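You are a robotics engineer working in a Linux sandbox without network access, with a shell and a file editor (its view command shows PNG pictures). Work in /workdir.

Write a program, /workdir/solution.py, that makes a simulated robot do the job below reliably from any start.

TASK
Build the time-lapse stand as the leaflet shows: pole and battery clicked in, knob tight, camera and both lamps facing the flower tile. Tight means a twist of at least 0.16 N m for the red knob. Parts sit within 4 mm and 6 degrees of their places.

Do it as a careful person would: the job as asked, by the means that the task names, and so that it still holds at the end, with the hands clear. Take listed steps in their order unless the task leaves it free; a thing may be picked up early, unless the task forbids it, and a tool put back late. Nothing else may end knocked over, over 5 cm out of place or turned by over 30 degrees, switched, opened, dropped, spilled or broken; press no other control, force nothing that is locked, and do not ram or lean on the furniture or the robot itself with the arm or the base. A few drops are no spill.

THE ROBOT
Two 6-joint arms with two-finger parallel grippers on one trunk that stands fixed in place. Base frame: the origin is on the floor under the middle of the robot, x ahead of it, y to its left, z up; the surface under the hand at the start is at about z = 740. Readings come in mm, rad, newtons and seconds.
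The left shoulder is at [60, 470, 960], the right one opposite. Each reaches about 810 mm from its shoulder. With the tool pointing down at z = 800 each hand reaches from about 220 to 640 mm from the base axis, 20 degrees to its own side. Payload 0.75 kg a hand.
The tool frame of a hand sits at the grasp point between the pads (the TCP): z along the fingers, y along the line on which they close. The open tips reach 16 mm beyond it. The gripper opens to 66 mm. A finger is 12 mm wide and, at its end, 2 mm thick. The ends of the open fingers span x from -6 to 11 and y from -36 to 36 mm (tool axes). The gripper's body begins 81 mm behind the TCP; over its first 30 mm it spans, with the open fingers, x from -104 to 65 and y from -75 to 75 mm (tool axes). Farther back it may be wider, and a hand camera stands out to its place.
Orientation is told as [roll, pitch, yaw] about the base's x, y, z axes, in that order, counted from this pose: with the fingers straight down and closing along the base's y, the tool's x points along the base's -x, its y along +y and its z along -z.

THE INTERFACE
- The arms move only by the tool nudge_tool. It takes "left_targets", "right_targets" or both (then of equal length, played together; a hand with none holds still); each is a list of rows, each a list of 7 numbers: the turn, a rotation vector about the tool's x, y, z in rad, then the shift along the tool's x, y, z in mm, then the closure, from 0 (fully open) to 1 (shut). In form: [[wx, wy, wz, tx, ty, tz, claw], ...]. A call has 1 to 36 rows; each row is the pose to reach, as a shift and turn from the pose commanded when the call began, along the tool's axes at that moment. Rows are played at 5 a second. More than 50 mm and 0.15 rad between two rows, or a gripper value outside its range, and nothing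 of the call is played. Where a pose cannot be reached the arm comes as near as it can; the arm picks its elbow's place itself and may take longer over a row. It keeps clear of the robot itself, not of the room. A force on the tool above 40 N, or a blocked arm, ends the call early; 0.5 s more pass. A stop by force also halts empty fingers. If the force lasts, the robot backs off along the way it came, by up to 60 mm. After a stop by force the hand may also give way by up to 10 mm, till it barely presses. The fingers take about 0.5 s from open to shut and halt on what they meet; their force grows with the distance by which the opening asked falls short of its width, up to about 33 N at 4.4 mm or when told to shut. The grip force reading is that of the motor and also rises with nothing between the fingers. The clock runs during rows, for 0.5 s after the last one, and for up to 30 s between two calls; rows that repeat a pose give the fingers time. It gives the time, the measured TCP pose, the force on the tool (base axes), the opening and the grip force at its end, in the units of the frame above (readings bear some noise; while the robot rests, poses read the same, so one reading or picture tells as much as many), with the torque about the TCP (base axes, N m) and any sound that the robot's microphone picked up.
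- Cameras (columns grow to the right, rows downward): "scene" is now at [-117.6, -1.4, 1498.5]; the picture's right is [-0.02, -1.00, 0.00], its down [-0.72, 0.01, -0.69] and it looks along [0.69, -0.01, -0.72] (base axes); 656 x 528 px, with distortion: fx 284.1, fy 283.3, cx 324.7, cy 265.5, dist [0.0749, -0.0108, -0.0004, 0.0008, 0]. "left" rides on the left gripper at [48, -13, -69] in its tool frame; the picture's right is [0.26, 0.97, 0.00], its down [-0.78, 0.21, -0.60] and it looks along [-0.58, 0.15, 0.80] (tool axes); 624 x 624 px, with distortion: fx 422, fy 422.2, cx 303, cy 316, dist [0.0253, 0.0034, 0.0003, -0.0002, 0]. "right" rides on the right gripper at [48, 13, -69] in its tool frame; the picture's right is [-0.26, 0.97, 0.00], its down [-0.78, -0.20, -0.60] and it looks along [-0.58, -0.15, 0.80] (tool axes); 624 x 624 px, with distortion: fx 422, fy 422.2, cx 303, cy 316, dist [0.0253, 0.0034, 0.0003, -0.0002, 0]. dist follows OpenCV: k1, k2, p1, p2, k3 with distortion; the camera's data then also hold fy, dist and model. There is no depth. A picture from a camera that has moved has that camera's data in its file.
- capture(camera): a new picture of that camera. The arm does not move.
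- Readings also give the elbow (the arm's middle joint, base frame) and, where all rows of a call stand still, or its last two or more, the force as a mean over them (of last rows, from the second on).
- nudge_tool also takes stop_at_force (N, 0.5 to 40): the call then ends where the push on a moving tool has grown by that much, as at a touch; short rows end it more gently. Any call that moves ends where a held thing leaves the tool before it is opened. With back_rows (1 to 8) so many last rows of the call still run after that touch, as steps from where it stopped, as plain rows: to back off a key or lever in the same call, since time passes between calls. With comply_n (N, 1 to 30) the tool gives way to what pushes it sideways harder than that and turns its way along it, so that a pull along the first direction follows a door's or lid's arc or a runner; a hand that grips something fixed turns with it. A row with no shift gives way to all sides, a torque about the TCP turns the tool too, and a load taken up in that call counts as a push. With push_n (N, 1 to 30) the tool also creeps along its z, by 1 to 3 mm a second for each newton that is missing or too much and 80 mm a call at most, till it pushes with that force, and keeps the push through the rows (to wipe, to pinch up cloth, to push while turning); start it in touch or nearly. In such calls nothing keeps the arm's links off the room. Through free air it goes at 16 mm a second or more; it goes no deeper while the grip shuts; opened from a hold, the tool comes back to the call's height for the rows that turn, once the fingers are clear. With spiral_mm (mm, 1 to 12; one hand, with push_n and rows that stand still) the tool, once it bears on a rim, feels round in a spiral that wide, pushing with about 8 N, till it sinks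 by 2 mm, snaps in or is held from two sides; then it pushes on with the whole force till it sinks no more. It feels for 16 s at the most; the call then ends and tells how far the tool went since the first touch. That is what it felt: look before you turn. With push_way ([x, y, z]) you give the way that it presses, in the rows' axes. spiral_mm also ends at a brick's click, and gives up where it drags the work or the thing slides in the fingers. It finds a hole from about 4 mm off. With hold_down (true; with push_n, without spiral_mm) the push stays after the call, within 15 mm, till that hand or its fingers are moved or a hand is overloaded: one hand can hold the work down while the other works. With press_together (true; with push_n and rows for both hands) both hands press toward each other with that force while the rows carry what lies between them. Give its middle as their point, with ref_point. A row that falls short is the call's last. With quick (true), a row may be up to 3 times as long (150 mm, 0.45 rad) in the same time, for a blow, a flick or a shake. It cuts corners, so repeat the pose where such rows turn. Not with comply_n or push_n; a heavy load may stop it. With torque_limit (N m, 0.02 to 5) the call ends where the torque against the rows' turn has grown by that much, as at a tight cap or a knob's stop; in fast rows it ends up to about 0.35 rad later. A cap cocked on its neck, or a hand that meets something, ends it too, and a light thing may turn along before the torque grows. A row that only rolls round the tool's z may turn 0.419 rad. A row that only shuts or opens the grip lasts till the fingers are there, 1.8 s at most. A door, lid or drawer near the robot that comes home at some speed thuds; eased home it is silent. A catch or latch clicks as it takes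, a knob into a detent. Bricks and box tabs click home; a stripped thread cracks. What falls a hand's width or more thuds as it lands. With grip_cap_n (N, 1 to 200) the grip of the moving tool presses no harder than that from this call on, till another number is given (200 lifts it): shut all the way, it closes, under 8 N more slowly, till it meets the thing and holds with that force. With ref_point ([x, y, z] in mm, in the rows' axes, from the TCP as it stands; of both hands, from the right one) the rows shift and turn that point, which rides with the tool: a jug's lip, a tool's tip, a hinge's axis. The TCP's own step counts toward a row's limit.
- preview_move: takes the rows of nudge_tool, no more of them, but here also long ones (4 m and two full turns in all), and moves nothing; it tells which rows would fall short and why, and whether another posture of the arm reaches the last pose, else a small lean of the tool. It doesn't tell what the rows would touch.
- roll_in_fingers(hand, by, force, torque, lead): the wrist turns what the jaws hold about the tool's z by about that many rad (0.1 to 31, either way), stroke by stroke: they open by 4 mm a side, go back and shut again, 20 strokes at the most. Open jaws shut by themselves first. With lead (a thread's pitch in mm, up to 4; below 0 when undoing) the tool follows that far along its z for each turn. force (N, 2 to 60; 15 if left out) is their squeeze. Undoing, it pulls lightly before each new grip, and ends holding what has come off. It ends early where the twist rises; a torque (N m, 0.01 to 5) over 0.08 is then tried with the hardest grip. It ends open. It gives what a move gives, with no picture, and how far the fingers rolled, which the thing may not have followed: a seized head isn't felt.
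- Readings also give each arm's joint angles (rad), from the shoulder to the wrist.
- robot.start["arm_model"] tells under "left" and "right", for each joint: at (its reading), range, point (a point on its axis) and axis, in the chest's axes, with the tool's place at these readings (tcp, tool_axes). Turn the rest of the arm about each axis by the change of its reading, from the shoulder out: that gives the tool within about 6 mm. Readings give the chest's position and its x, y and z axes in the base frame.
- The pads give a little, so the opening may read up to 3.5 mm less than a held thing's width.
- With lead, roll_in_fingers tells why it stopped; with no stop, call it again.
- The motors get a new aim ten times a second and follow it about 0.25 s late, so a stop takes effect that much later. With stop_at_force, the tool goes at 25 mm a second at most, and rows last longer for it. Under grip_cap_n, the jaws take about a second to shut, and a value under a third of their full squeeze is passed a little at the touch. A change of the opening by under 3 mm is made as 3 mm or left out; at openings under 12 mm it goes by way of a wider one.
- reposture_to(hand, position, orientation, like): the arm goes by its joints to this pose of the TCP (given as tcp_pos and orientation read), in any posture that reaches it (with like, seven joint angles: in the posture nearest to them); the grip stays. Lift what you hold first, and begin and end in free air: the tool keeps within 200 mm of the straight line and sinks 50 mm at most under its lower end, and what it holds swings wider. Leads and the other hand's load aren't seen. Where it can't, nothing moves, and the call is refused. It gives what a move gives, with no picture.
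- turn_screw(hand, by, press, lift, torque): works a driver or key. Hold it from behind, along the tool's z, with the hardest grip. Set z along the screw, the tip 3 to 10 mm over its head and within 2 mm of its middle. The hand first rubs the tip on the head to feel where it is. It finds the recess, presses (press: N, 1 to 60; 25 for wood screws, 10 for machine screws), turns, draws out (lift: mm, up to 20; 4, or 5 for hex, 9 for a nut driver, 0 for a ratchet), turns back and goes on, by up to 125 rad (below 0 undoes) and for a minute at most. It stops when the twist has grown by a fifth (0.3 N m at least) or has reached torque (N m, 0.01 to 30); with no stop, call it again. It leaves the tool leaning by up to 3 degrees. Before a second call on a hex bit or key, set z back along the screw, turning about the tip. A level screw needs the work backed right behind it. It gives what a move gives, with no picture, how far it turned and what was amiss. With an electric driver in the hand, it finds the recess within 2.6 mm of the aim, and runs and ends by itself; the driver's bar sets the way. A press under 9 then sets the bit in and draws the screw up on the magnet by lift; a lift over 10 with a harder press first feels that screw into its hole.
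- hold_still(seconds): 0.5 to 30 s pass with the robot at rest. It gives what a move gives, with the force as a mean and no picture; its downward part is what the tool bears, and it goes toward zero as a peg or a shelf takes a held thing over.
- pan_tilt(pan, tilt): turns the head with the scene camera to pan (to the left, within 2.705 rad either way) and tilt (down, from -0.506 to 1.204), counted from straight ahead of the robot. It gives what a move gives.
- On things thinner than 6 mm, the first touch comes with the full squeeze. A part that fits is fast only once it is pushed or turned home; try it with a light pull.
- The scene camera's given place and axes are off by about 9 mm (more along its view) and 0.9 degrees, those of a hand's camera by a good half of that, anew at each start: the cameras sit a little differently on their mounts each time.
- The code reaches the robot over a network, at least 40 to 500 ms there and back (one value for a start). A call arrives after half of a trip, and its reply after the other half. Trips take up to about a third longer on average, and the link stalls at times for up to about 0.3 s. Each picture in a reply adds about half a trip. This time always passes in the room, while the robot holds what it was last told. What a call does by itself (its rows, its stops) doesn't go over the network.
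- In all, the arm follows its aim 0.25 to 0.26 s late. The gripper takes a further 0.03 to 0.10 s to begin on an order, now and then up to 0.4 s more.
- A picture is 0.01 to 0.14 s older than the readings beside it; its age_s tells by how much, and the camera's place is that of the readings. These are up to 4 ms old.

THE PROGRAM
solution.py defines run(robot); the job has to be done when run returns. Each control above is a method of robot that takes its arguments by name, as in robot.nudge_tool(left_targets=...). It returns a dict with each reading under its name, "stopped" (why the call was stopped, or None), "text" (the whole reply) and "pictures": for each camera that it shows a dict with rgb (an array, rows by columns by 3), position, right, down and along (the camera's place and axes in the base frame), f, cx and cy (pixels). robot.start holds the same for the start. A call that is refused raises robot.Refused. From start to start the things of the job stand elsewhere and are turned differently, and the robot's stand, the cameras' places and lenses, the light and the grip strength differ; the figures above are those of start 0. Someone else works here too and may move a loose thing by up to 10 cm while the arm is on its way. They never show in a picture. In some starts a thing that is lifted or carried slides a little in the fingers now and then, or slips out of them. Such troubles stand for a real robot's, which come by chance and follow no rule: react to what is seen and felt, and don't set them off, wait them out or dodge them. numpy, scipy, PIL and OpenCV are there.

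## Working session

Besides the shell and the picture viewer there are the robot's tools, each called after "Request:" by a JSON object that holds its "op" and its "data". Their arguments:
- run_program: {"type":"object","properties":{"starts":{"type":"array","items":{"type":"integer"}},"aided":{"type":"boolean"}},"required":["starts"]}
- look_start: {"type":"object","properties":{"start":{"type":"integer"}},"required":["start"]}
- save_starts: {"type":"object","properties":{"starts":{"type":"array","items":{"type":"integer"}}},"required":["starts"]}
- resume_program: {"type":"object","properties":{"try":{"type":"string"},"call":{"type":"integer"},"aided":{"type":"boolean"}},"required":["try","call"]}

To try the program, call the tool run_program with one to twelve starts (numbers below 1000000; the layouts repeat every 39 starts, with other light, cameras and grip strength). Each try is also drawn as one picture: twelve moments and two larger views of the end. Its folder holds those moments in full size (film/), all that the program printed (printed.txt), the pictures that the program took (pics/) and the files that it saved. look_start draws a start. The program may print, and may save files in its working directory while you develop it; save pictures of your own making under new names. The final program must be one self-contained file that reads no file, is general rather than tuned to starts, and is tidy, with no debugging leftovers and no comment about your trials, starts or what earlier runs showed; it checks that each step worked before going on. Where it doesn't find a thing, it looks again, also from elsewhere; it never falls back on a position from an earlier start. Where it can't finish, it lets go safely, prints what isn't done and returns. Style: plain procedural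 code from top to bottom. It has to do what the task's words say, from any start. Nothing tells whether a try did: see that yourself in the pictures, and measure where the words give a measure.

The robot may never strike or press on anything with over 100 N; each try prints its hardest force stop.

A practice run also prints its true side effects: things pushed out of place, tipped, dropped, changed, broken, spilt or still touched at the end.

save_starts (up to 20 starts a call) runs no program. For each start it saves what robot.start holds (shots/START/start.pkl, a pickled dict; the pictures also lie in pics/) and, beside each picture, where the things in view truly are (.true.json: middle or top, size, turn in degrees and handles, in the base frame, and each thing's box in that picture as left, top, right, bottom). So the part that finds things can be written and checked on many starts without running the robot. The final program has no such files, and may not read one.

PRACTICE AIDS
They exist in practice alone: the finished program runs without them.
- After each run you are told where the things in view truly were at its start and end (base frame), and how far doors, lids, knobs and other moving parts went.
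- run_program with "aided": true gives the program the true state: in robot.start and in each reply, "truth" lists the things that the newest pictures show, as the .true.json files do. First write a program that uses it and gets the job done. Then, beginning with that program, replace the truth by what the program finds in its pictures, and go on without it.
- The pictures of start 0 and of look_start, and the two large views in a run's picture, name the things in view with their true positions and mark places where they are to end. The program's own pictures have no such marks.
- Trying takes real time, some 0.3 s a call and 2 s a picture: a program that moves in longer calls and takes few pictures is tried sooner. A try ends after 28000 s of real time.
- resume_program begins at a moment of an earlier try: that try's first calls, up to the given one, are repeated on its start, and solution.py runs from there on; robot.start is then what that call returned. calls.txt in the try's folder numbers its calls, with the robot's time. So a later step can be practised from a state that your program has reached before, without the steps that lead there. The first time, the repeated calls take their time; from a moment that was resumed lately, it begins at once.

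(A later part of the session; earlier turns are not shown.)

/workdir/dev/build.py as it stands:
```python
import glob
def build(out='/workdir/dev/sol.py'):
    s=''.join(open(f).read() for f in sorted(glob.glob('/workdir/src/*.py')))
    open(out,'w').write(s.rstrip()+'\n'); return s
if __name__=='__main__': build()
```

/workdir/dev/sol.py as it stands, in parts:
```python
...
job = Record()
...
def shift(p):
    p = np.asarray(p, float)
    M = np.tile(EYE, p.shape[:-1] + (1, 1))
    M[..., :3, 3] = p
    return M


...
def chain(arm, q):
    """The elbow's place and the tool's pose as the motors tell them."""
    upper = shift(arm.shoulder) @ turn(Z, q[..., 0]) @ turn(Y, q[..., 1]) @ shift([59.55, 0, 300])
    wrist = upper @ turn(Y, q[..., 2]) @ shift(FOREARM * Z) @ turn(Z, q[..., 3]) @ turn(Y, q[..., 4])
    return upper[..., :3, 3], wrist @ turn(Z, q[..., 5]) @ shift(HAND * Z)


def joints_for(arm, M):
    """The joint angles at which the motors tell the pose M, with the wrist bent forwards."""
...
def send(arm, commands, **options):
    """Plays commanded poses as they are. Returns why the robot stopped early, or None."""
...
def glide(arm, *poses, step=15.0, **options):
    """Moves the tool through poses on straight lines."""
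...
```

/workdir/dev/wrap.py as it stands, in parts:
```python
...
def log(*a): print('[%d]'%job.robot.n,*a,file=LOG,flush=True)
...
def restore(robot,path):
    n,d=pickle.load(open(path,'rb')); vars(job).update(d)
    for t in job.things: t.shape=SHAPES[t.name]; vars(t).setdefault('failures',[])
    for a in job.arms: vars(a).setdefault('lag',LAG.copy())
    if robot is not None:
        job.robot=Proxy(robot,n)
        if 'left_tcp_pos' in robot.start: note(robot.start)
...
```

```bash
cd /workdir; r=$(ls -d runs/*|tail -1); echo $r; cut -c1-260 $r/log.txt | awk '!s[substr($0,7,60)]++'
```

```text
runs/026_start0
[179] plain q [0.4 0.4 2.3 0.9 1.8 1.2] read joints [0.5 0.6 1.8 0.  1.5 0.5] pos [0.  0.2 0.6] mean [  3.  36. -17.   4.  14.  -1.] t 301.2
[188] plain long q [1.2 1.2 3.  0.6 1.7 0.6] read joints [1.1 0.6 2.4 0.  1.2 0.5] pos [0.4 0.7 0.9] mean [  2.  28. -10.   4.   9.  -0.] t 324.8
[197] stop40 q [0.4 0.7 1.6 0.5 1.3 1.1] read joints [0.5 0.5 1.2 0.  1.1 0.6] pos [0.2 0.1 0.3] mean [ 3. 22. -8.  4.  8.  0.] t 335.9
[206] quick q [0.7 0.6 2.2 0.7 0.8 1. ] read joints [0.8 0.2 2.3 0.  1.5 1.1] pos [0.3 0.4 0.7] mean [  3.  19. -11.   4.  11.   1.] t 346.9
[215] slow q [0.8 0.3 2.7 0.6 1.7 1.6] read joints [0.5 0.5 2.4 0.5 1.6 0.9] pos [0.3 0.4 1. ] mean [ 2. 15. -7.  5.  5. -1.] t 397.6
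[224] comply q [0.  0.2 0.6 0.  0.5 0.1] read joints [0.2 0.2 0.5 0.  0.  0. ] pos [0.  0.  0.1] mean [ 2. 13. -4.  6.  4.  0.] t 408.5
[242] repost q [0.4 0.5 1.1 0.5 0.8 0.9] read joints [1.1 0.5 0.2 0.  0.  1.2] pos [0.2 0.2 0.2] mean [ 3. 15.  4.  4.  5. -1.] t 427.2
```

```bash
cd /workdir; cat > solution.py <<'E'
import sys; sys.path.insert(0,'/workdir/dev')
from wrap import *
def run(robot):
    restore(robot,'/workdir/runs/017_start0/ck_pole.pkl')
    arm=job.arms[0]
    glide(arm,shift(25*Z)@arm.goal); glide(arm,shift([-30,30,45])@arm.goal)
    qc=joints_for(arm,arm.command)
    def go(): send(arm,chain(arm,qc)[1][None],comply_n=30)
    go(); go(); log(job.reading['text'][-400:])
    for j,steps in ((0,[1]*7+[-1]*10),(4,[2]*7+[-2]*9),(3,[2]*5+[-2]*8),(1,[5]*12+[1]*4),(2,[4]*10+[-4]*12)):
        q0=arm.q.copy(); c0=qc.copy(); out=[]; oth=[]
        for s in steps:
            qc[j]+=s*1e-3; go(); out.append((arm.q-q0)[j]*1e3); oth.append((arm.q-q0)*1e3)
        log('joint',j,'q-c',((q0-c0)*1e3).round(1)); log(' cmd',np.cumsum(steps).tolist()); log(' got',np.round(out,1).tolist()); log(' others',np.ptp(oth,axis=0).round(1))
E
python dev/build.py
```

```text
(no output)
```

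Request:
{"op": "resume_program", "data": {"try": "017_start0", "call": 168}}

```text
start 0: the program ran to its end; ended at 379 s after 88 calls; force stops 0; side effects: rig pole is still touched; picture: runs/027_start0/film.png
truly, at the start (base frame, mm): stand base middle [415.0, -11.0, 763.0], turned -89.0 degrees; flower tile middle [305.0, -213.0, 754.0], turned -110.0 degrees; camera boom middle [479.0, -193.0, 765.0], turned -86.0 degrees; counterweight middle [321.0, 266.0, 756.0], turned 87.0 degrees; little camera middle [682.0, -246.0, 758.0], turned 0.0 degrees; little lamp middle [439.0, 257.0, 764.0], turned 67.0 degrees; little lamp middle [440.0, 167.0, 755.0], turned 89.0 degrees; orange battery middle [389.0, 260.0, 759.0], turned -155.0 degrees; square pole middle [490.0, 299.0, 833.0], turned -95.0 degrees; red knob middle [345.0, 175.0, 758.0], turned 26.0 degrees; pole and lamp board middle [416.0, 259.0, 750.0], turned -94.0 degrees; boom and camera board middle [408.0, -265.0, 748.0], turned -90.0 degrees; camera stand leaflet middle [746.0, 109.0, 873.0], turned -108.0 degrees
truly, at the end (base frame, mm): stand base middle [415.0, -11.0, 763.0], turned -89.0 degrees; flower tile middle [376.0, -11.0, 768.0], turned 91.0 degrees; camera boom middle [479.0, -193.0, 765.0], turned -86.0 degrees; counterweight middle [320.0, 266.0, 756.0], turned 88.0 degrees; little camera middle [682.0, -246.0, 758.0], turned 0.0 degrees; little lamp middle [438.0, 257.0, 764.0], turned 67.0 degrees; little lamp middle [440.0, 167.0, 755.0], turned 89.0 degrees; orange battery middle [388.0, 260.0, 759.0], turned -155.0 degrees; square pole middle [451.0, 18.0, 921.0], turned -90.0 degrees; red knob middle [344.0, 175.0, 758.0], turned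 26.0 degrees; pole and lamp board middle [416.0, 259.0, 750.0], turned -94.0 degrees; camera stand leaflet middle [746.0, 109.0, 873.0], turned -108.0 degrees; boom and camera board middle [408.0, -265.0, 748.0], turned -90.0 degrees
```

```bash
cd /workdir; r=$(ls -d runs/*|tail -1); echo $r; cut -c1-260 $r/log.txt | awk '!s[substr($0,7,60)]++'
```

```text
runs/027_start0
[172] force: [1.2, 0.7, -0.1]
right_moment: [0.07, -0.02, 0.01]
right_width: 65.9
right_gripper_force: 0.1
right_joint angles: [0.23, -0.567, 0.0, 2.025, 0.009, 1.66, -0.021]
right_elbow: [-48.0, -495.0, 1245.1]
left joints allow a turn about the tool's z of: [5.236, -0.698]
chest position: [-0.2, 0.1, 960.1]
chest axes: [[1.0, 0.0, 0.0], [0.0, 1.0, 0.0], [0.0, 0.0, 1.0]]
head pan, tilt: [-0.016, 0.803]
[189] joint 0 q-c [ -3.6  38.7 -24.4   6.6  18.   -3.9]
[189]  cmd [1, 2, 3, 4, 5, 6, 7, 6, 5, 4, 3, 2, 1, 0, -1, -2, -3]
[189]  got [0.0, 2.9, 2.9, 3.4, 3.7, 4.6, 5.3, 6.2, 7.0, 6.4, 6.4, 6.2, 5.4, 3.3, 2.8, 2.8, 1.9]
[189]  others [7.  7.  8.5 4.2 6.7 7.3]
[205] joint 4 q-c [  1.3  33.5 -21.5   9.2  16.2  -4.4]
[205]  cmd [2, 4, 6, 8, 10, 12, 14, 12, 10, 8, 6, 4, 2, 0, -2, -4]
[205]  got [-2.4, -4.0, -4.0, -3.3, 0.4, 13.5, 14.9, 16.7, 8.7, 8.0, 8.4, 4.5, -0.6, 0.3, 2.4, 0.5]
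[205]  others [ 2.8  6.4 10.7  2.7 20.7  2.4]
[218] joint 3 q-c [ -1.1  25.8 -19.9   6.3  20.6  -4.9]
[218]  cmd [2, 4, 6, 8, 10, 8, 6, 4, 2, 0, -2, -4, -6]
[218]  got [-0.8, 4.3, 4.4, 4.5, 3.6, 3.7, 5.2, 5.2, 2.6, 1.2, 1.2, -0.4, -5.5]
[218]  others [ 0.5  3.8  6.9 10.7 11.7  1.8]
[234] joint 1 q-c [ -0.5  24.1 -19.9   6.8  13.4  -3.7]
[234]  cmd [5, 10, 15, 20, 25, 30, 35, 40, 45, 50, 55, 60, 61, 62, 63, 64]
[234]  got [-0.6, -1.2, -1.4, -0.3, 5.0, 6.5, 16.7, 18.0, 25.1, 26.3, 34.6, 42.3, 43.3, 44.1, 44.0, 45.2]
[234]  others [ 0.9 46.7  7.2  2.6 11.5  3.8]
[256] joint 2 q-c [ -1.6   5.3 -21.6   6.9  20.   -7.4]
[256]  cmd [4, 8, 12, 16, 20, 24, 28, 32, 36, 40, 36, 32, 28, 24, 20, 16, 12, 8, 4, 0, -4, -8]
[256]  got [5.9, 11.5, 16.4, 20.2, 19.7, 21.4, 33.3, 36.3, 33.8, 39.1, 39.4, 39.8, 32.0, 25.0, 19.5, 16.4, 20.4, 6.5, 13.8, -7.8, -9.6, -1.4]
[256]  others [ 1.7  8.4 49.4  4.7 18.3  6.5]
```

```bash
cd /workdir; ls; wc -l src/*.py dev/*.py; ls runs | tail -20; cat dev/build.py; cat dev/wrap.py
```

```text
dev
pics
runs
shots
solution.py
src
start0
   103 src/10_geometry.py
   156 src/20_shapes.py
   160 src/30_arms.py
   143 src/40_paths.py
   214 src/50_vision.py
   277 src/60_finding.py
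    50 src/62_calibrate.py
   125 src/64_survey.py
   152 src/70_planning.py
    35 src/80_handling.py
    14 dev/armerr.py
    37 dev/armfit.py
     5 dev/build.py
    17 dev/calall.py
    23 dev/calib.py
    16 dev/colstat.py
    48 dev/data.py
    55 dev/ex.py
    30 dev/findall.py
    15 dev/fitbase.py
    19 dev/fitfing.py
    45 dev/fitfing2.py
    51 dev/fitfing3.py
    39 dev/fitparts.py
    47 dev/kin.py
    15 dev/lm.py
    43 dev/mods.py
    19 dev/mont.py
    11 dev/pics.py
    13 dev/plot.py
    10 dev/show.py
  1415 dev/sol.py
    39 dev/tune.py
   180 dev/vis.py
    39 dev/wrap.py
  3660 total
014_start32
014_start33
014_start36
014_start37
014_start38
015_start0
015_start1
015_start7
016_start0
017_start0
018_start0
019_start0
020_start0
021_start0
022_start0
023_start0
024_start0
025_start0
026_start0
027_start0
import glob
def build(out='/workdir/dev/sol.py'):
    s=''.join(open(f).read() for f in sorted(glob.glob('/workdir/src/*.py')))
    open(out,'w').write(s.rstrip()+'\n'); return s
if __name__=='__main__': build()
"""development wrapper: call counter, checkpoints, truth diagnostics"""
import sys,pickle,os,time,glob,json; sys.path.insert(0,'/workdir/dev')
import sol
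from sol import *
np.set_printoptions(precision=2,suppress=True,linewidth=180)
NAMES={'stand base':'base','flower tile':'tile','camera boom':'boom','counterweight':'weight','little camera':'camera','little lamp':'lamp','orange battery':'battery','square pole':'pole','red knob':'knob','pole and lamp board':'lamp board','boom and camera board':'boom board','camera stand leaflet':'leaflet'}
LOG=open('log.txt','a')
def log(*a): print('[%d]'%job.robot.n,*a,file=LOG,flush=True)
class Proxy:
    def __init__(s,r,n=0): s.r,s.n,s.start,s.Refused,s.truth=r,n,r.start,r.Refused,None
    def __getattr__(s,k):
        def f(**a):
            out=getattr(s.r,k)(**a); s.n+=1
            if out.get('truth'): s.truth=out['truth']
            if k!='capture':
                extra=[l for l in out['text'].split('\n') if not l.split(':')[0].split(' ')[0].split('_')[0] in('left','right','time','chest','head','stops','') ]
                if extra or out.get('stopped'): log('   ',k,{x:y for x,y in a.items() if 'targets' not in x},'|',' / '.join(extra)[:420])
            return out
        return f
def checkpoint(tag):
    d={k:v for k,v in vars(job).items() if k not in('robot','reading')}
    pickle.dump((job.robot.n,d),open('ck_%s.pkl'%tag,'wb')); log('checkpoint',tag)
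def restore(robot,path):
    n,d=pickle.load(open(path,'rb')); vars(job).update(d)
    for t in job.things: t.shape=SHAPES[t.name]; vars(t).setdefault('failures',[])
    for a in job.arms: vars(a).setdefault('lag',LAG.copy())
    if robot is not None:
        job.robot=Proxy(robot,n)
        if 'left_tcp_pos' in robot.start: note(robot.start)
def begin(robot):
    job.robot, job.reading, job.random, job.things = Proxy(robot), robot.start, np.random.default_rng(0), []
    job.floor, job.back = 925, 610
    job.arms = [make_arm('left',1), make_arm('right',-1)]
def where(t):
    return '%s %s yaw %.0f tilt %.0f'%(t.name,middle(t).round(),np.degrees(heading(t.pose)),np.degrees(tilt(t.pose))) if t.pose is not None else t.name+' NONE'
def deg(x): return np.r_[np.degrees(x[:3]),x[3:]].round(1)
def state(arm,goal,tag):
    P=tool_pose(arm)@arm.grip
    log(tag,'off',deg(untwist(inv(goal)@P)),'F',arm.force,'w',arm.opening)
```

```bash
cd /workdir; cat src/00* 2>/dev/null; cat src/10_geometry.py src/20_shapes.py src/30_arms.py
```

```text
"""Builds the time-lapse stand in the order of the leaflet.

The hand cameras find each thing by its colour and measure it by fitting the edges of a shape model.
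A planner chooses arms, grasps and, where one grasp will not do, places to put a part down in between.
Lengths are in mm and angles in rad. A pose is a 4 x 4 matrix.
"""
import cv2
import numpy as np
from scipy.optimize import least_squares
from scipy.spatial.transform import Rotation

TABLE = 740.0
X, Y, Z = np.eye(3)
EYE = np.eye(4)


class Trouble(Exception):
    """A step that could not be carried out."""


class Record:
    """Named values."""

    def __init__(self, **values):
        vars(self).update(values)


job = Record()


# ---------------------------------------------------------------- geometry

def shift(p):
    p = np.asarray(p, float)
    M = np.tile(EYE, p.shape[:-1] + (1, 1))
    M[..., :3, 3] = p
    return M


def turn(axis, angle=1.0):
    v = np.asarray(axis, float) * np.asarray(angle, float)[..., None]
    M = np.tile(EYE, v.shape[:-1] + (1, 1))
    M[..., :3, :3] = Rotation.from_rotvec(v.reshape(-1, 3)).as_matrix().reshape(v.shape[:-1] + (3, 3))
    return M


def inv(M):
    N = M.copy()
    N[..., :3, :3] = M[..., :3, :3].swapaxes(-1, -2)
    N[..., :3, 3:] = -N[..., :3, :3] @ M[..., :3, 3:]
    return N


def apply(M, P):
    if np.ndim(P) == 1:
        return M[..., :3, :3] @ P + M[..., :3, 3]
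    return P @ M[..., :3, :3].swapaxes(-1, -2) + M[..., None, :3, 3]


def norm(v):
    return np.linalg.norm(v, axis=-1)


def unit(v):
    return v / np.maximum(norm(v), 1e-9)[..., None]


def rotvec(M):
    return Rotation.from_matrix(M[..., :3, :3].reshape(-1, 3, 3)).as_rotvec().reshape(M.shape[:-2] + (3,))


def twist(x, centre=np.zeros(3)):
    """The motion that turns by x[:3] about centre and shifts by x[3:]."""
    return shift(centre + x[..., 3:]) @ turn(x[..., :3]) @ shift(-centre)


def untwist(M, centre=np.zeros(3)):
    return np.concatenate([rotvec(M), apply(M, centre) - centre], -1)


def between(A, B, count):
    """Poses on the straight way from A to B, without A."""
    x = untwist(B @ inv(A), A[:3, 3])
    return twist(np.linspace(0, 1, count + 1)[1:, None] * x, A[:3, 3]) @ A


def heading(M):
    return np.arctan2(M[..., 1, 0], M[..., 0, 0])


def tilt(M):
    return np.arccos(np.clip(M[..., 2, 2], -1, 1))


def grid(*axes):
    return np.stack(np.meshgrid(*axes, indexing='ij'), -1).reshape(-1, len(axes))


def some(items, count):
    """At most count of the items, evenly spread."""
    return items[np.linspace(0, len(items) - 1, min(count, len(items))).astype(int)]


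# ---------------------------------------------------------------- shape models

def prism(outline, z0, z1, colour, top=None, at=EYE, radius=0.0, smooth=False, solid=True, drawn=True):
    """A convex solid, as a list of one. radius rounds its edges; one that is not solid is a hole or a print."""
    rings = apply(at, np.array([np.c_[outline, [z0] * len(outline)],
                                np.c_[outline if top is None else top, [z1] * len(outline)]], float))
    sides = unit(np.cross(np.roll(rings[0], -1, 0) - rings[0], rings[1] - rings[0]))
    normals = np.r_[sides, [-at[:3, 2], at[:3, 2]]]
    planes = np.c_[normals, (normals * np.r_[rings[0], rings[:, 0]]).sum(1)]
    return [Record(rings=rings, planes=planes, colour=colour, radius=radius, smooth=smooth, solid=solid,
                            drawn=drawn)]


def rectangle(x0, x1, y0, y1):
    y0, y1 = sorted((y0, y1))
    return [(x0, y0), (x1, y0), (x1, y1), (x0, y1)]


def box(x, y, length, width, z0, z1, colour, **more):
    return prism(rectangle(x - length / 2, x + length / 2, y - width / 2, y + width / 2), z0, z1, colour, **more)


def socket(x, y, length, width, wall, z0, z1, colour):
    return [solid for side in (-1, 1) for solid in
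            box(x + side * (length + wall) / 2, y, wall, width + 2 * wall, z0, z1, colour)
            + box(x, y + side * (width + wall) / 2, length, wall, z0, z1, colour)]


def cylinder(x, y, r, z0, z1, colour, sides=24, **more):
    a = (np.arange(sides) + 0.5) * 2 * np.pi / sides
    return prism(np.c_[x + r * np.cos(a), y + r * np.sin(a)], z0, z1, colour, smooth=sides > 8, **more)


def outside(shape, P):
    """How far points lie outside a shape, at least; negative inside."""
    return np.maximum.reduceat(P @ shape.planes[:, :3].T - shape.planes[:, 3], shape.first, -1).min(-1)


def hidden(shape, eye, P, pad=0.0):
    """Whether the shape stands between the eye and each point."""
    towards = (P - eye) @ shape.planes[:, :3].T
    t = (shape.planes[:, 3] + pad - shape.planes[:, :3] @ eye) / np.where(np.abs(towards) < 1e-9, 1e-9, towards)
    enters = np.maximum.reduceat(np.where(towards < 0, t, 0), shape.first, 1)
    leaves = np.minimum.reduceat(np.where(towards >= 0, t, 1), shape.first, 1)
    return (np.maximum(enters, 0) < np.minimum(leaves, 1)).any(1)


def edge_points(solid, step):
    """Rows of point, direction, both face normals, rounding, smoothness and solidity along a solid's edges."""
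    N = solid.planes[:, :3]
    k = len(N) - 2
    core = solid.rings - solid.radius * np.array(
        [[np.linalg.solve(N[[(j - 1) % k, j, k + end]], np.ones(3)) for j in range(k)] for end in (0, 1)])
    rows = []
    for j in range(k):
        for a, b, n1, n2, smooth in ((core[0, j], core[0, (j + 1) % k], N[j], N[k], False),
                                     (core[1, j], core[1, (j + 1) % k], N[j], N[k + 1], False),
                                     (core[0, j], core[1, j], N[(j - 1) % k], N[j], solid.smooth)):
            length = norm(b - a)
            count = round(length / step / (1 if length < 80 else 1.6)) or int(solid.smooth and not smooth)
            rows += [np.r_[a + (i + 0.5) / count * (b - a), (b - a) / length, n1 if solid.solid else -n1, n2,
                           solid.radius, smooth, solid.solid] for i in range(count)]
    return rows


def make_shape(solids, step=2.5):
    """Joins solids into a shape: its planes, points on its edges, and coloured points inside it and on it."""
    full = [s for s in solids if s.solid]
    shape = Record(solids=full, planes=np.vstack([s.planes for s in full]),
                   first=np.cumsum([0] + [len(s.planes) for s in full[:-1]]),
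                   corners=np.vstack([s.rings.reshape(-1, 3) for s in full]))
    shape.middle = (shape.corners.min(0) + shape.corners.max(0)) / 2
    shape.half = shape.corners.max(0) - shape.middle

    rows = np.array([row for s in solids if s.drawn for row in edge_points(s, step)])
    n1, n2, radius = rows[:, 6:9], rows[:, 9:12], rows[:, 12]
    cosine = (n1 * n2).sum(1)
    sharp = rows[:, :3] + (radius / (1 + cosine))[:, None] * (n1 + n2)
    a, b, c = [outside(shape, sharp + 0.12 * (u * n1 + v * n2)) < 0 for u, v in ((1, -1), (-1, 1), (1, 1))]
    square = np.abs(cosine) < 0.1
    hollow = square & c & (a ^ b) & (radius == 0)
    n1[hollow & a] *= -1
    n2[hollow & b] *= -1
    keep = (rows[:, 14] == 0) | hollow | ~np.where(square, a | b | c, c)
    shape.points, shape.along, shape.n1, shape.n2 = np.split(rows[keep, :12], 4, 1)
    shape.radius, shape.smooth, shape.hollow = radius[keep], rows[keep, 13] > 0, hollow[keep]

    cells = shape.middle + (2 * np.random.default_rng(0).random((9000, 3)) - 1) * shape.half
    depth = np.maximum.reduceat(cells @ shape.planes[:, :3].T - shape.planes[:, 3], shape.first, 1)
    colours = np.array([s.colour for s in full])[depth.argmin(1)]
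    filling = [(c, cells[(colours == c) & (depth.min(1) < -1)]) for c in set(colours) - {NONE}]
    total = sum(len(P) ** 0.5 for c, P in filling)
    shape.filling = [(c, P[:int(90 * len(P) ** 0.5 / total) + 1]) for c, P in filling if len(P)]
    shape.colour = max(filling, key=lambda f: len(f[1]))[0]

    inside = np.flatnonzero(depth.min(1) < 0)
    owners = [full[i] for i in depth.argmin(1)[inside]]
    faces = np.array([s.planes[(s.planes @ np.r_[p, -1]).argmax()] for s, p in zip(owners, cells[inside])])
    skin = cells[inside] - depth.min(1)[inside, None] * faces[:, :3]
    bare = np.flatnonzero(outside(shape, skin + 0.3 * faces[:, :3]) > 0.1)[:260]
    shape.skin, shape.skin_normals, shape.skin_colours = skin[bare], faces[bare, :3], colours[inside][bare]
    return shape


DARK, METAL, ORANGE, RED, GREEN, WHITE, WOOD, PAPER, TOP, NONE = range(10)
LAMP_HEAD = shift([0, -9.5, 91]) @ turn(X, 0.44)
LOBES = np.arange(6) * np.pi / 3
SHAPES = {
    'base': make_shape(
        box(0, 0, 250, 190, 0, 20, DARK, radius=4) + socket(0, -40, 57.3, 57.3, 4.75, 20, 24, METAL)
        + socket(102, -40, 18.5, 18.5, 4.8, 20, 38, METAL) + socket(-102, -40, 18.5, 18.5, 4.8, 20, 38, METAL)
        + socket(0, 65, 26.5, 26.5, 4.8, 20, 46, METAL) + socket(78, 65, 56.5, 26.5, 4.8, 20, 32, ORANGE), 3),
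    'lamp board': make_shape(
        box(0, 0, 190, 240, 0, 6, WOOD) + socket(-45, 70, 26.6, 26.6, 4.8, 6, 20, WOOD)
        + socket(50, 70, 18.6, 18.6, 4.8, 6, 20, WOOD) + socket(50, -10, 18.6, 18.6, 4.8, 6, 20, WOOD), 3),
    'boom board': make_shape(
        box(0, 0, 200, 240, 0, 6, WOOD) + box(30, 70, 10, 40, 6, 17, WOOD) + box(70, 70, 10, 40, 6, 17, WOOD), 3),
    'leaflet': make_shape(
        prism(rectangle(-211, 211, -96, -93), 0, 265, PAPER, top=rectangle(-211, 211, 54, 57))
        + prism(rectangle(-205, 205, -92, 96), 0, 262, NONE, top=rectangle(-205, 205, 57, 70), drawn=False), 4),
    'battery': make_shape(box(0, 0, 56, 26, 0, 36, ORANGE, radius=2), 2),
    'tile': make_shape(box(0, 0, 56, 56, 0, 16, WHITE), 2),
    'lamp': make_shape(
        box(0, 0, 18, 18, 0, 82.3, DARK, radius=1.2) + box(0, 0, 44, 13.7, -16, 16, DARK, radius=2, at=LAMP_HEAD)),
    'pole': make_shape(
        box(0, 0, 26, 26, 0, 140, METAL, radius=0.8) + box(0, 0, 16, 16, 137, 163.5, METAL, radius=0.8)
        + cylinder(0, 0, 3.6, 162, 174, METAL, sides=12)),
    'boom': make_shape(
        socket(0, 0, 16.7, 16.7, 7.7, 0, 24, DARK) + prism(rectangle(-11, 11, -81, -9.5), 0, 16, DARK, radius=1)
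        + prism(rectangle(-11, 11, 9.5, 66), 0, 9.7, DARK, radius=1) + socket(0, -105, 56.9, 40.9, 4.8, 0, 12, DARK)
        + box(0, -105, 56.9, 40.9, 0, 4.3, DARK) + cylinder(0, -105, 13.4, 4.29, 4.3, DARK, sides=8, solid=False)
        + cylinder(0, 52, 4, 9, 38, METAL, sides=12)),
    'knob': make_shape(
        cylinder(0, 0, 9.3, 0, 12, RED, sides=16) + cylinder(0, 0, 15.8, 11.3, 24.7, RED, radius=1)
        + [s for a in LOBES for s in cylinder(13.7 * np.cos(a), 13.7 * np.sin(a), 5.8, 11.3, 24.7, RED, sides=12,
                                              radius=1)], 2),
    'camera': make_shape(
        box(0, 0, 56, 40, 10, 36, GREEN, radius=3) + cylinder(0, 0, 10.5, 0, 11, DARK)
        + box(0, 0, 50, 34, 27, 36.8, NONE) + box(0, 0, 46, 30, 36.79, 36.8, NONE, solid=False), 2),
    'weight': make_shape(
        cylinder(0, 0, 19, 0, 20, METAL, sides=32) + cylinder(0, 0, 4.6, 19.99, 20, METAL, sides=12, solid=False), 2),
}
FINGER_SHAPES = {}


def finger_shape(opening):
    """Both fingers in the tool's frame."""
    half = round(opening * 2) / 4
    if half not in FINGER_SHAPES:
        FINGER_SHAPES[half] = make_shape([solid for s in (1, -1) for solid in prism(
            rectangle(-22.8, 22.2, s * (half + 5.9), s * (half + 29.9)), -48.6, 15.8, DARK,
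            top=rectangle(-0.5, 9.5, s * half, s * (half + 1.6))) + prism(
            rectangle(-26, 27, s * (half + 6), s * (half + 33)), -64, -44, DARK, drawn=False)], 1.5)
    return FINGER_SHAPES[half]


# ---------------------------------------------------------------- the arms

UPPER_ARM, UPPER_OFFSET, FOREARM, HAND = np.hypot(300, 59.55), np.arctan2(59.55, 300), 300.0, 199.7
LOWEST = np.array([-1.9, -1.2, UPPER_OFFSET + 0.3, -2.3, 0.25, -2.95])
HIGHEST = np.array([1.9, 1.17, 2.85, 2.3, 2.12, 2.95])
# Where friction leaves each joint, from its command, after it has moved down and up its range; and its stiffness.
LAG = np.array([[2, 24, 2, 2, 5, 2], [-2, 0, -8, -2, 2, -2]]) * 1e-3
STIFFNESS = np.array([80, 285, 320, 100, 107, 20]) * 1e3
# Spread of the joints' zero points, the shoulder's pose and the hand's pose.
CALIBRATION_SPREAD = np.r_[[0.012] * 3, [0.044] * 3, [0.005] * 3, 8, 5, 1.5, [0.005] * 3, [1.5] * 3]
OPEN = 66.0


def read_tool(name):
    turned = Rotation.from_euler('xyz', job.reading[name + '_orientation']).as_rotvec()
    return shift(job.reading[name + '_tcp_pos']) @ turn(turned) @ turn(Y, np.pi)


def camera_pose(picture):
    M = shift(picture['position'])
    M[:3, :3] = Rotation.from_matrix(np.array([picture['right'], picture['down'], picture['along']]).T).as_matrix()
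    return M


def make_arm(name, side):
    arm = Record(name=name, side=side, shoulder=np.array([60, 470 * side, 960.0]), errors=np.zeros(18),
                          held=None, grip=None, claw=0.0, sightings=[], doubt=(0.05, 8.0), lag=LAG.copy())
    arm.mount = arm.camera = inv(read_tool(name)) @ camera_pose(job.reading['pictures'][name])
    take_reading(arm)
    start_afresh(arm)
    arm.rest = solve(arm, shift([250, 420 * side, 1080]) @ turn(Z, -0.25 * side) @ turn(Y, np.pi))[0]
    return arm


def chain(arm, q):
    """The elbow's place and the tool's pose as the motors tell them."""
    upper = shift(arm.shoulder) @ turn(Z, q[..., 0]) @ turn(Y, q[..., 1]) @ shift([59.55, 0, 300])
    wrist = upper @ turn(Y, q[..., 2]) @ shift(FOREARM * Z) @ turn(Z, q[..., 3]) @ turn(Y, q[..., 4])
    return upper[..., :3, 3], wrist @ turn(Z, q[..., 5]) @ shift(HAND * Z)


def joints_for(arm, M):
    """The joint angles at which the motors tell the pose M, with the wrist bent forwards."""
    w = M[..., :3, 3] - HAND * M[..., :3, 2] - arm.shoulder
    waist = np.arctan2(w[..., 1], w[..., 0])
    bend = np.arccos(np.clip((norm(w) ** 2 - UPPER_ARM ** 2 - FOREARM ** 2) / (2 * UPPER_ARM * FOREARM), -1, 1))
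    lean = (np.arctan2(norm(w[..., :2]), w[..., 2])
            - np.arctan2(FOREARM * np.sin(bend), UPPER_ARM + FOREARM * np.cos(bend)))
    W = turn(Y, -lean - bend) @ turn(Z, -waist) @ M
    return np.stack([waist, lean - UPPER_OFFSET, bend + UPPER_OFFSET, np.arctan2(W[..., 1, 2], W[..., 0, 2]),
                     tilt(W), np.arctan2(W[..., 2, 1], -W[..., 2, 0])], -1)


def tool_pose(arm, q=None, errors=None):
    """Where the tool truly is at these joint readings, by the arm's calibration."""
    errors = arm.errors if errors is None else errors
    told = chain(arm, (arm.q if q is None else q) + errors[:6])[1]
    return twist(errors[6:12], arm.shoulder) @ told @ twist(errors[12:])


def solve(arm, M):
    """The joint readings that put the tool truly at M, and how far they keep from their limits."""
    q = joints_for(arm, inv(twist(arm.errors[6:12], arm.shoulder)) @ M @ inv(twist(arm.errors[12:]))) - arm.errors[:6]
    return q, np.minimum(q - LOWEST, HIGHEST - q).min(-1)


def take_reading(arm):
    arm.q = joints_for(arm, read_tool(arm.name))
    arm.opening = job.reading[arm.name + '_width']
    arm.force = np.array(job.reading[arm.name + '_wrist_force'])
    if arm.held is not None:
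        arm.held.pose = tool_pose(arm) @ arm.grip


def note(reading):
    job.reading = reading
    for arm in job.arms:
        take_reading(arm)


def send(arm, commands, **options):
    """Plays commanded poses as they are. Returns why the robot stopped early, or None."""
    for start in range(0, len(commands), 36):
        part = commands[start:start + 36]
        rows = np.c_[untwist(inv(arm.command) @ part), [arm.claw] * len(part)]
        note(job.robot.nudge_tool(**{arm.name + '_targets': rows.tolist()}, **options))
        arm.command = part[-1]
        if job.reading['stopped']:
            start_afresh(arm)
            return job.reading['stopped']
    return None


def start_afresh(arm):
    """After a stop the robot takes the measured pose as the commanded one."""
    arm.command, arm.goal, arm.aim, arm.way = read_tool(arm.name), tool_pose(arm), arm.q, np.zeros(6)


def commands_for(arm, q, way):
    """The poses to command so that the joints, moving this way, come to rest at q in spite of their friction."""
    return chain(arm, q - (arm.lag[0] * (1 - way) + arm.lag[1] * (1 + way)) / 2)[1]


def play(arm, path, step=35.0, free=True, **options):
    """Moves through joint readings, at most step mm a row. In free air it learns the friction from where it ends."""
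    commands = [arm.command]
    first = start = arm.q if free else arm.aim
    for goal in path:
        for count in range(1, 400):
            q = np.linspace(start, goal, count + 1)
            ways = np.clip(arm.way + (q[1:] - start) / 0.0015, -1, 1)
            poses = commands_for(arm, q[1:], ways)
            moves = untwist(inv(np.r_[commands[-1][None], poses[:-1]]) @ poses)
            if (norm(moves[:, :3]).max() < 0.14 and norm(moves[:, 3:]).max() < 48 and np.abs(q[1] - q[0]).max() < 0.15
                    and norm(np.diff(chain(arm, q)[1][:, :3, 3], axis=0)).max() <= step):
                break
        commands += list(poses)
        start, arm.way = goal, ways[-1]
    arm.aim = start
    stopped = send(arm, np.array(commands[1:]), **options)
    if free and not stopped:
        sides = np.array([arm.way < -0.9, arm.way > 0.9]) & (np.abs(arm.aim - first) > 0.001)
        arm.lag = np.clip(arm.lag + 0.75 * sides * (arm.q - arm.aim), LAG - 0.03, LAG + 0.03)
    return stopped


def glide(arm, *poses, step=15.0, **options):
    """Moves the tool through poses on straight lines."""
    line = []
    for start, M in zip((arm.goal, *poses), poses):
        x = untwist(M @ inv(start), start[:3, 3])
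        line += list(between(start, M, int(max(norm(x[3:]) / step, norm(x[:3]) / (0.006 * step))) + 1))
    path, margin = solve(arm, np.array(line))
    if margin.min() < -0.15:
        raise Trouble('the %s arm cannot follow a straight line there' % arm.name)
    arm.goal = poses[-1]
    return play(arm, path, step * 1.5, **options)


def miss_at(arm, M, point):
    """The turn, and the shift of a point of the tool, that would bring the tool to M."""
    now = tool_pose(arm)
    return untwist(M @ inv(now), apply(now, point))


def settle(arm, M, across=0.8, upright=1.5, point=np.zeros(3), tries=5):
    """Moves to M till a point of the tool is near enough to its place. Returns the miss that is left."""
    for _ in range(tries):
        glide(arm, M)
        miss = miss_at(arm, M, point)
        if norm(miss[3:5]) < across and abs(miss[5]) < upright and norm(miss[:3]) < across / 70:
            break
    return miss


def set_opening(arm, opening, **options):
    arm.claw = float(np.clip(1 - opening / OPEN, 0, 1))
    return send(arm, arm.command[None], **options)
```

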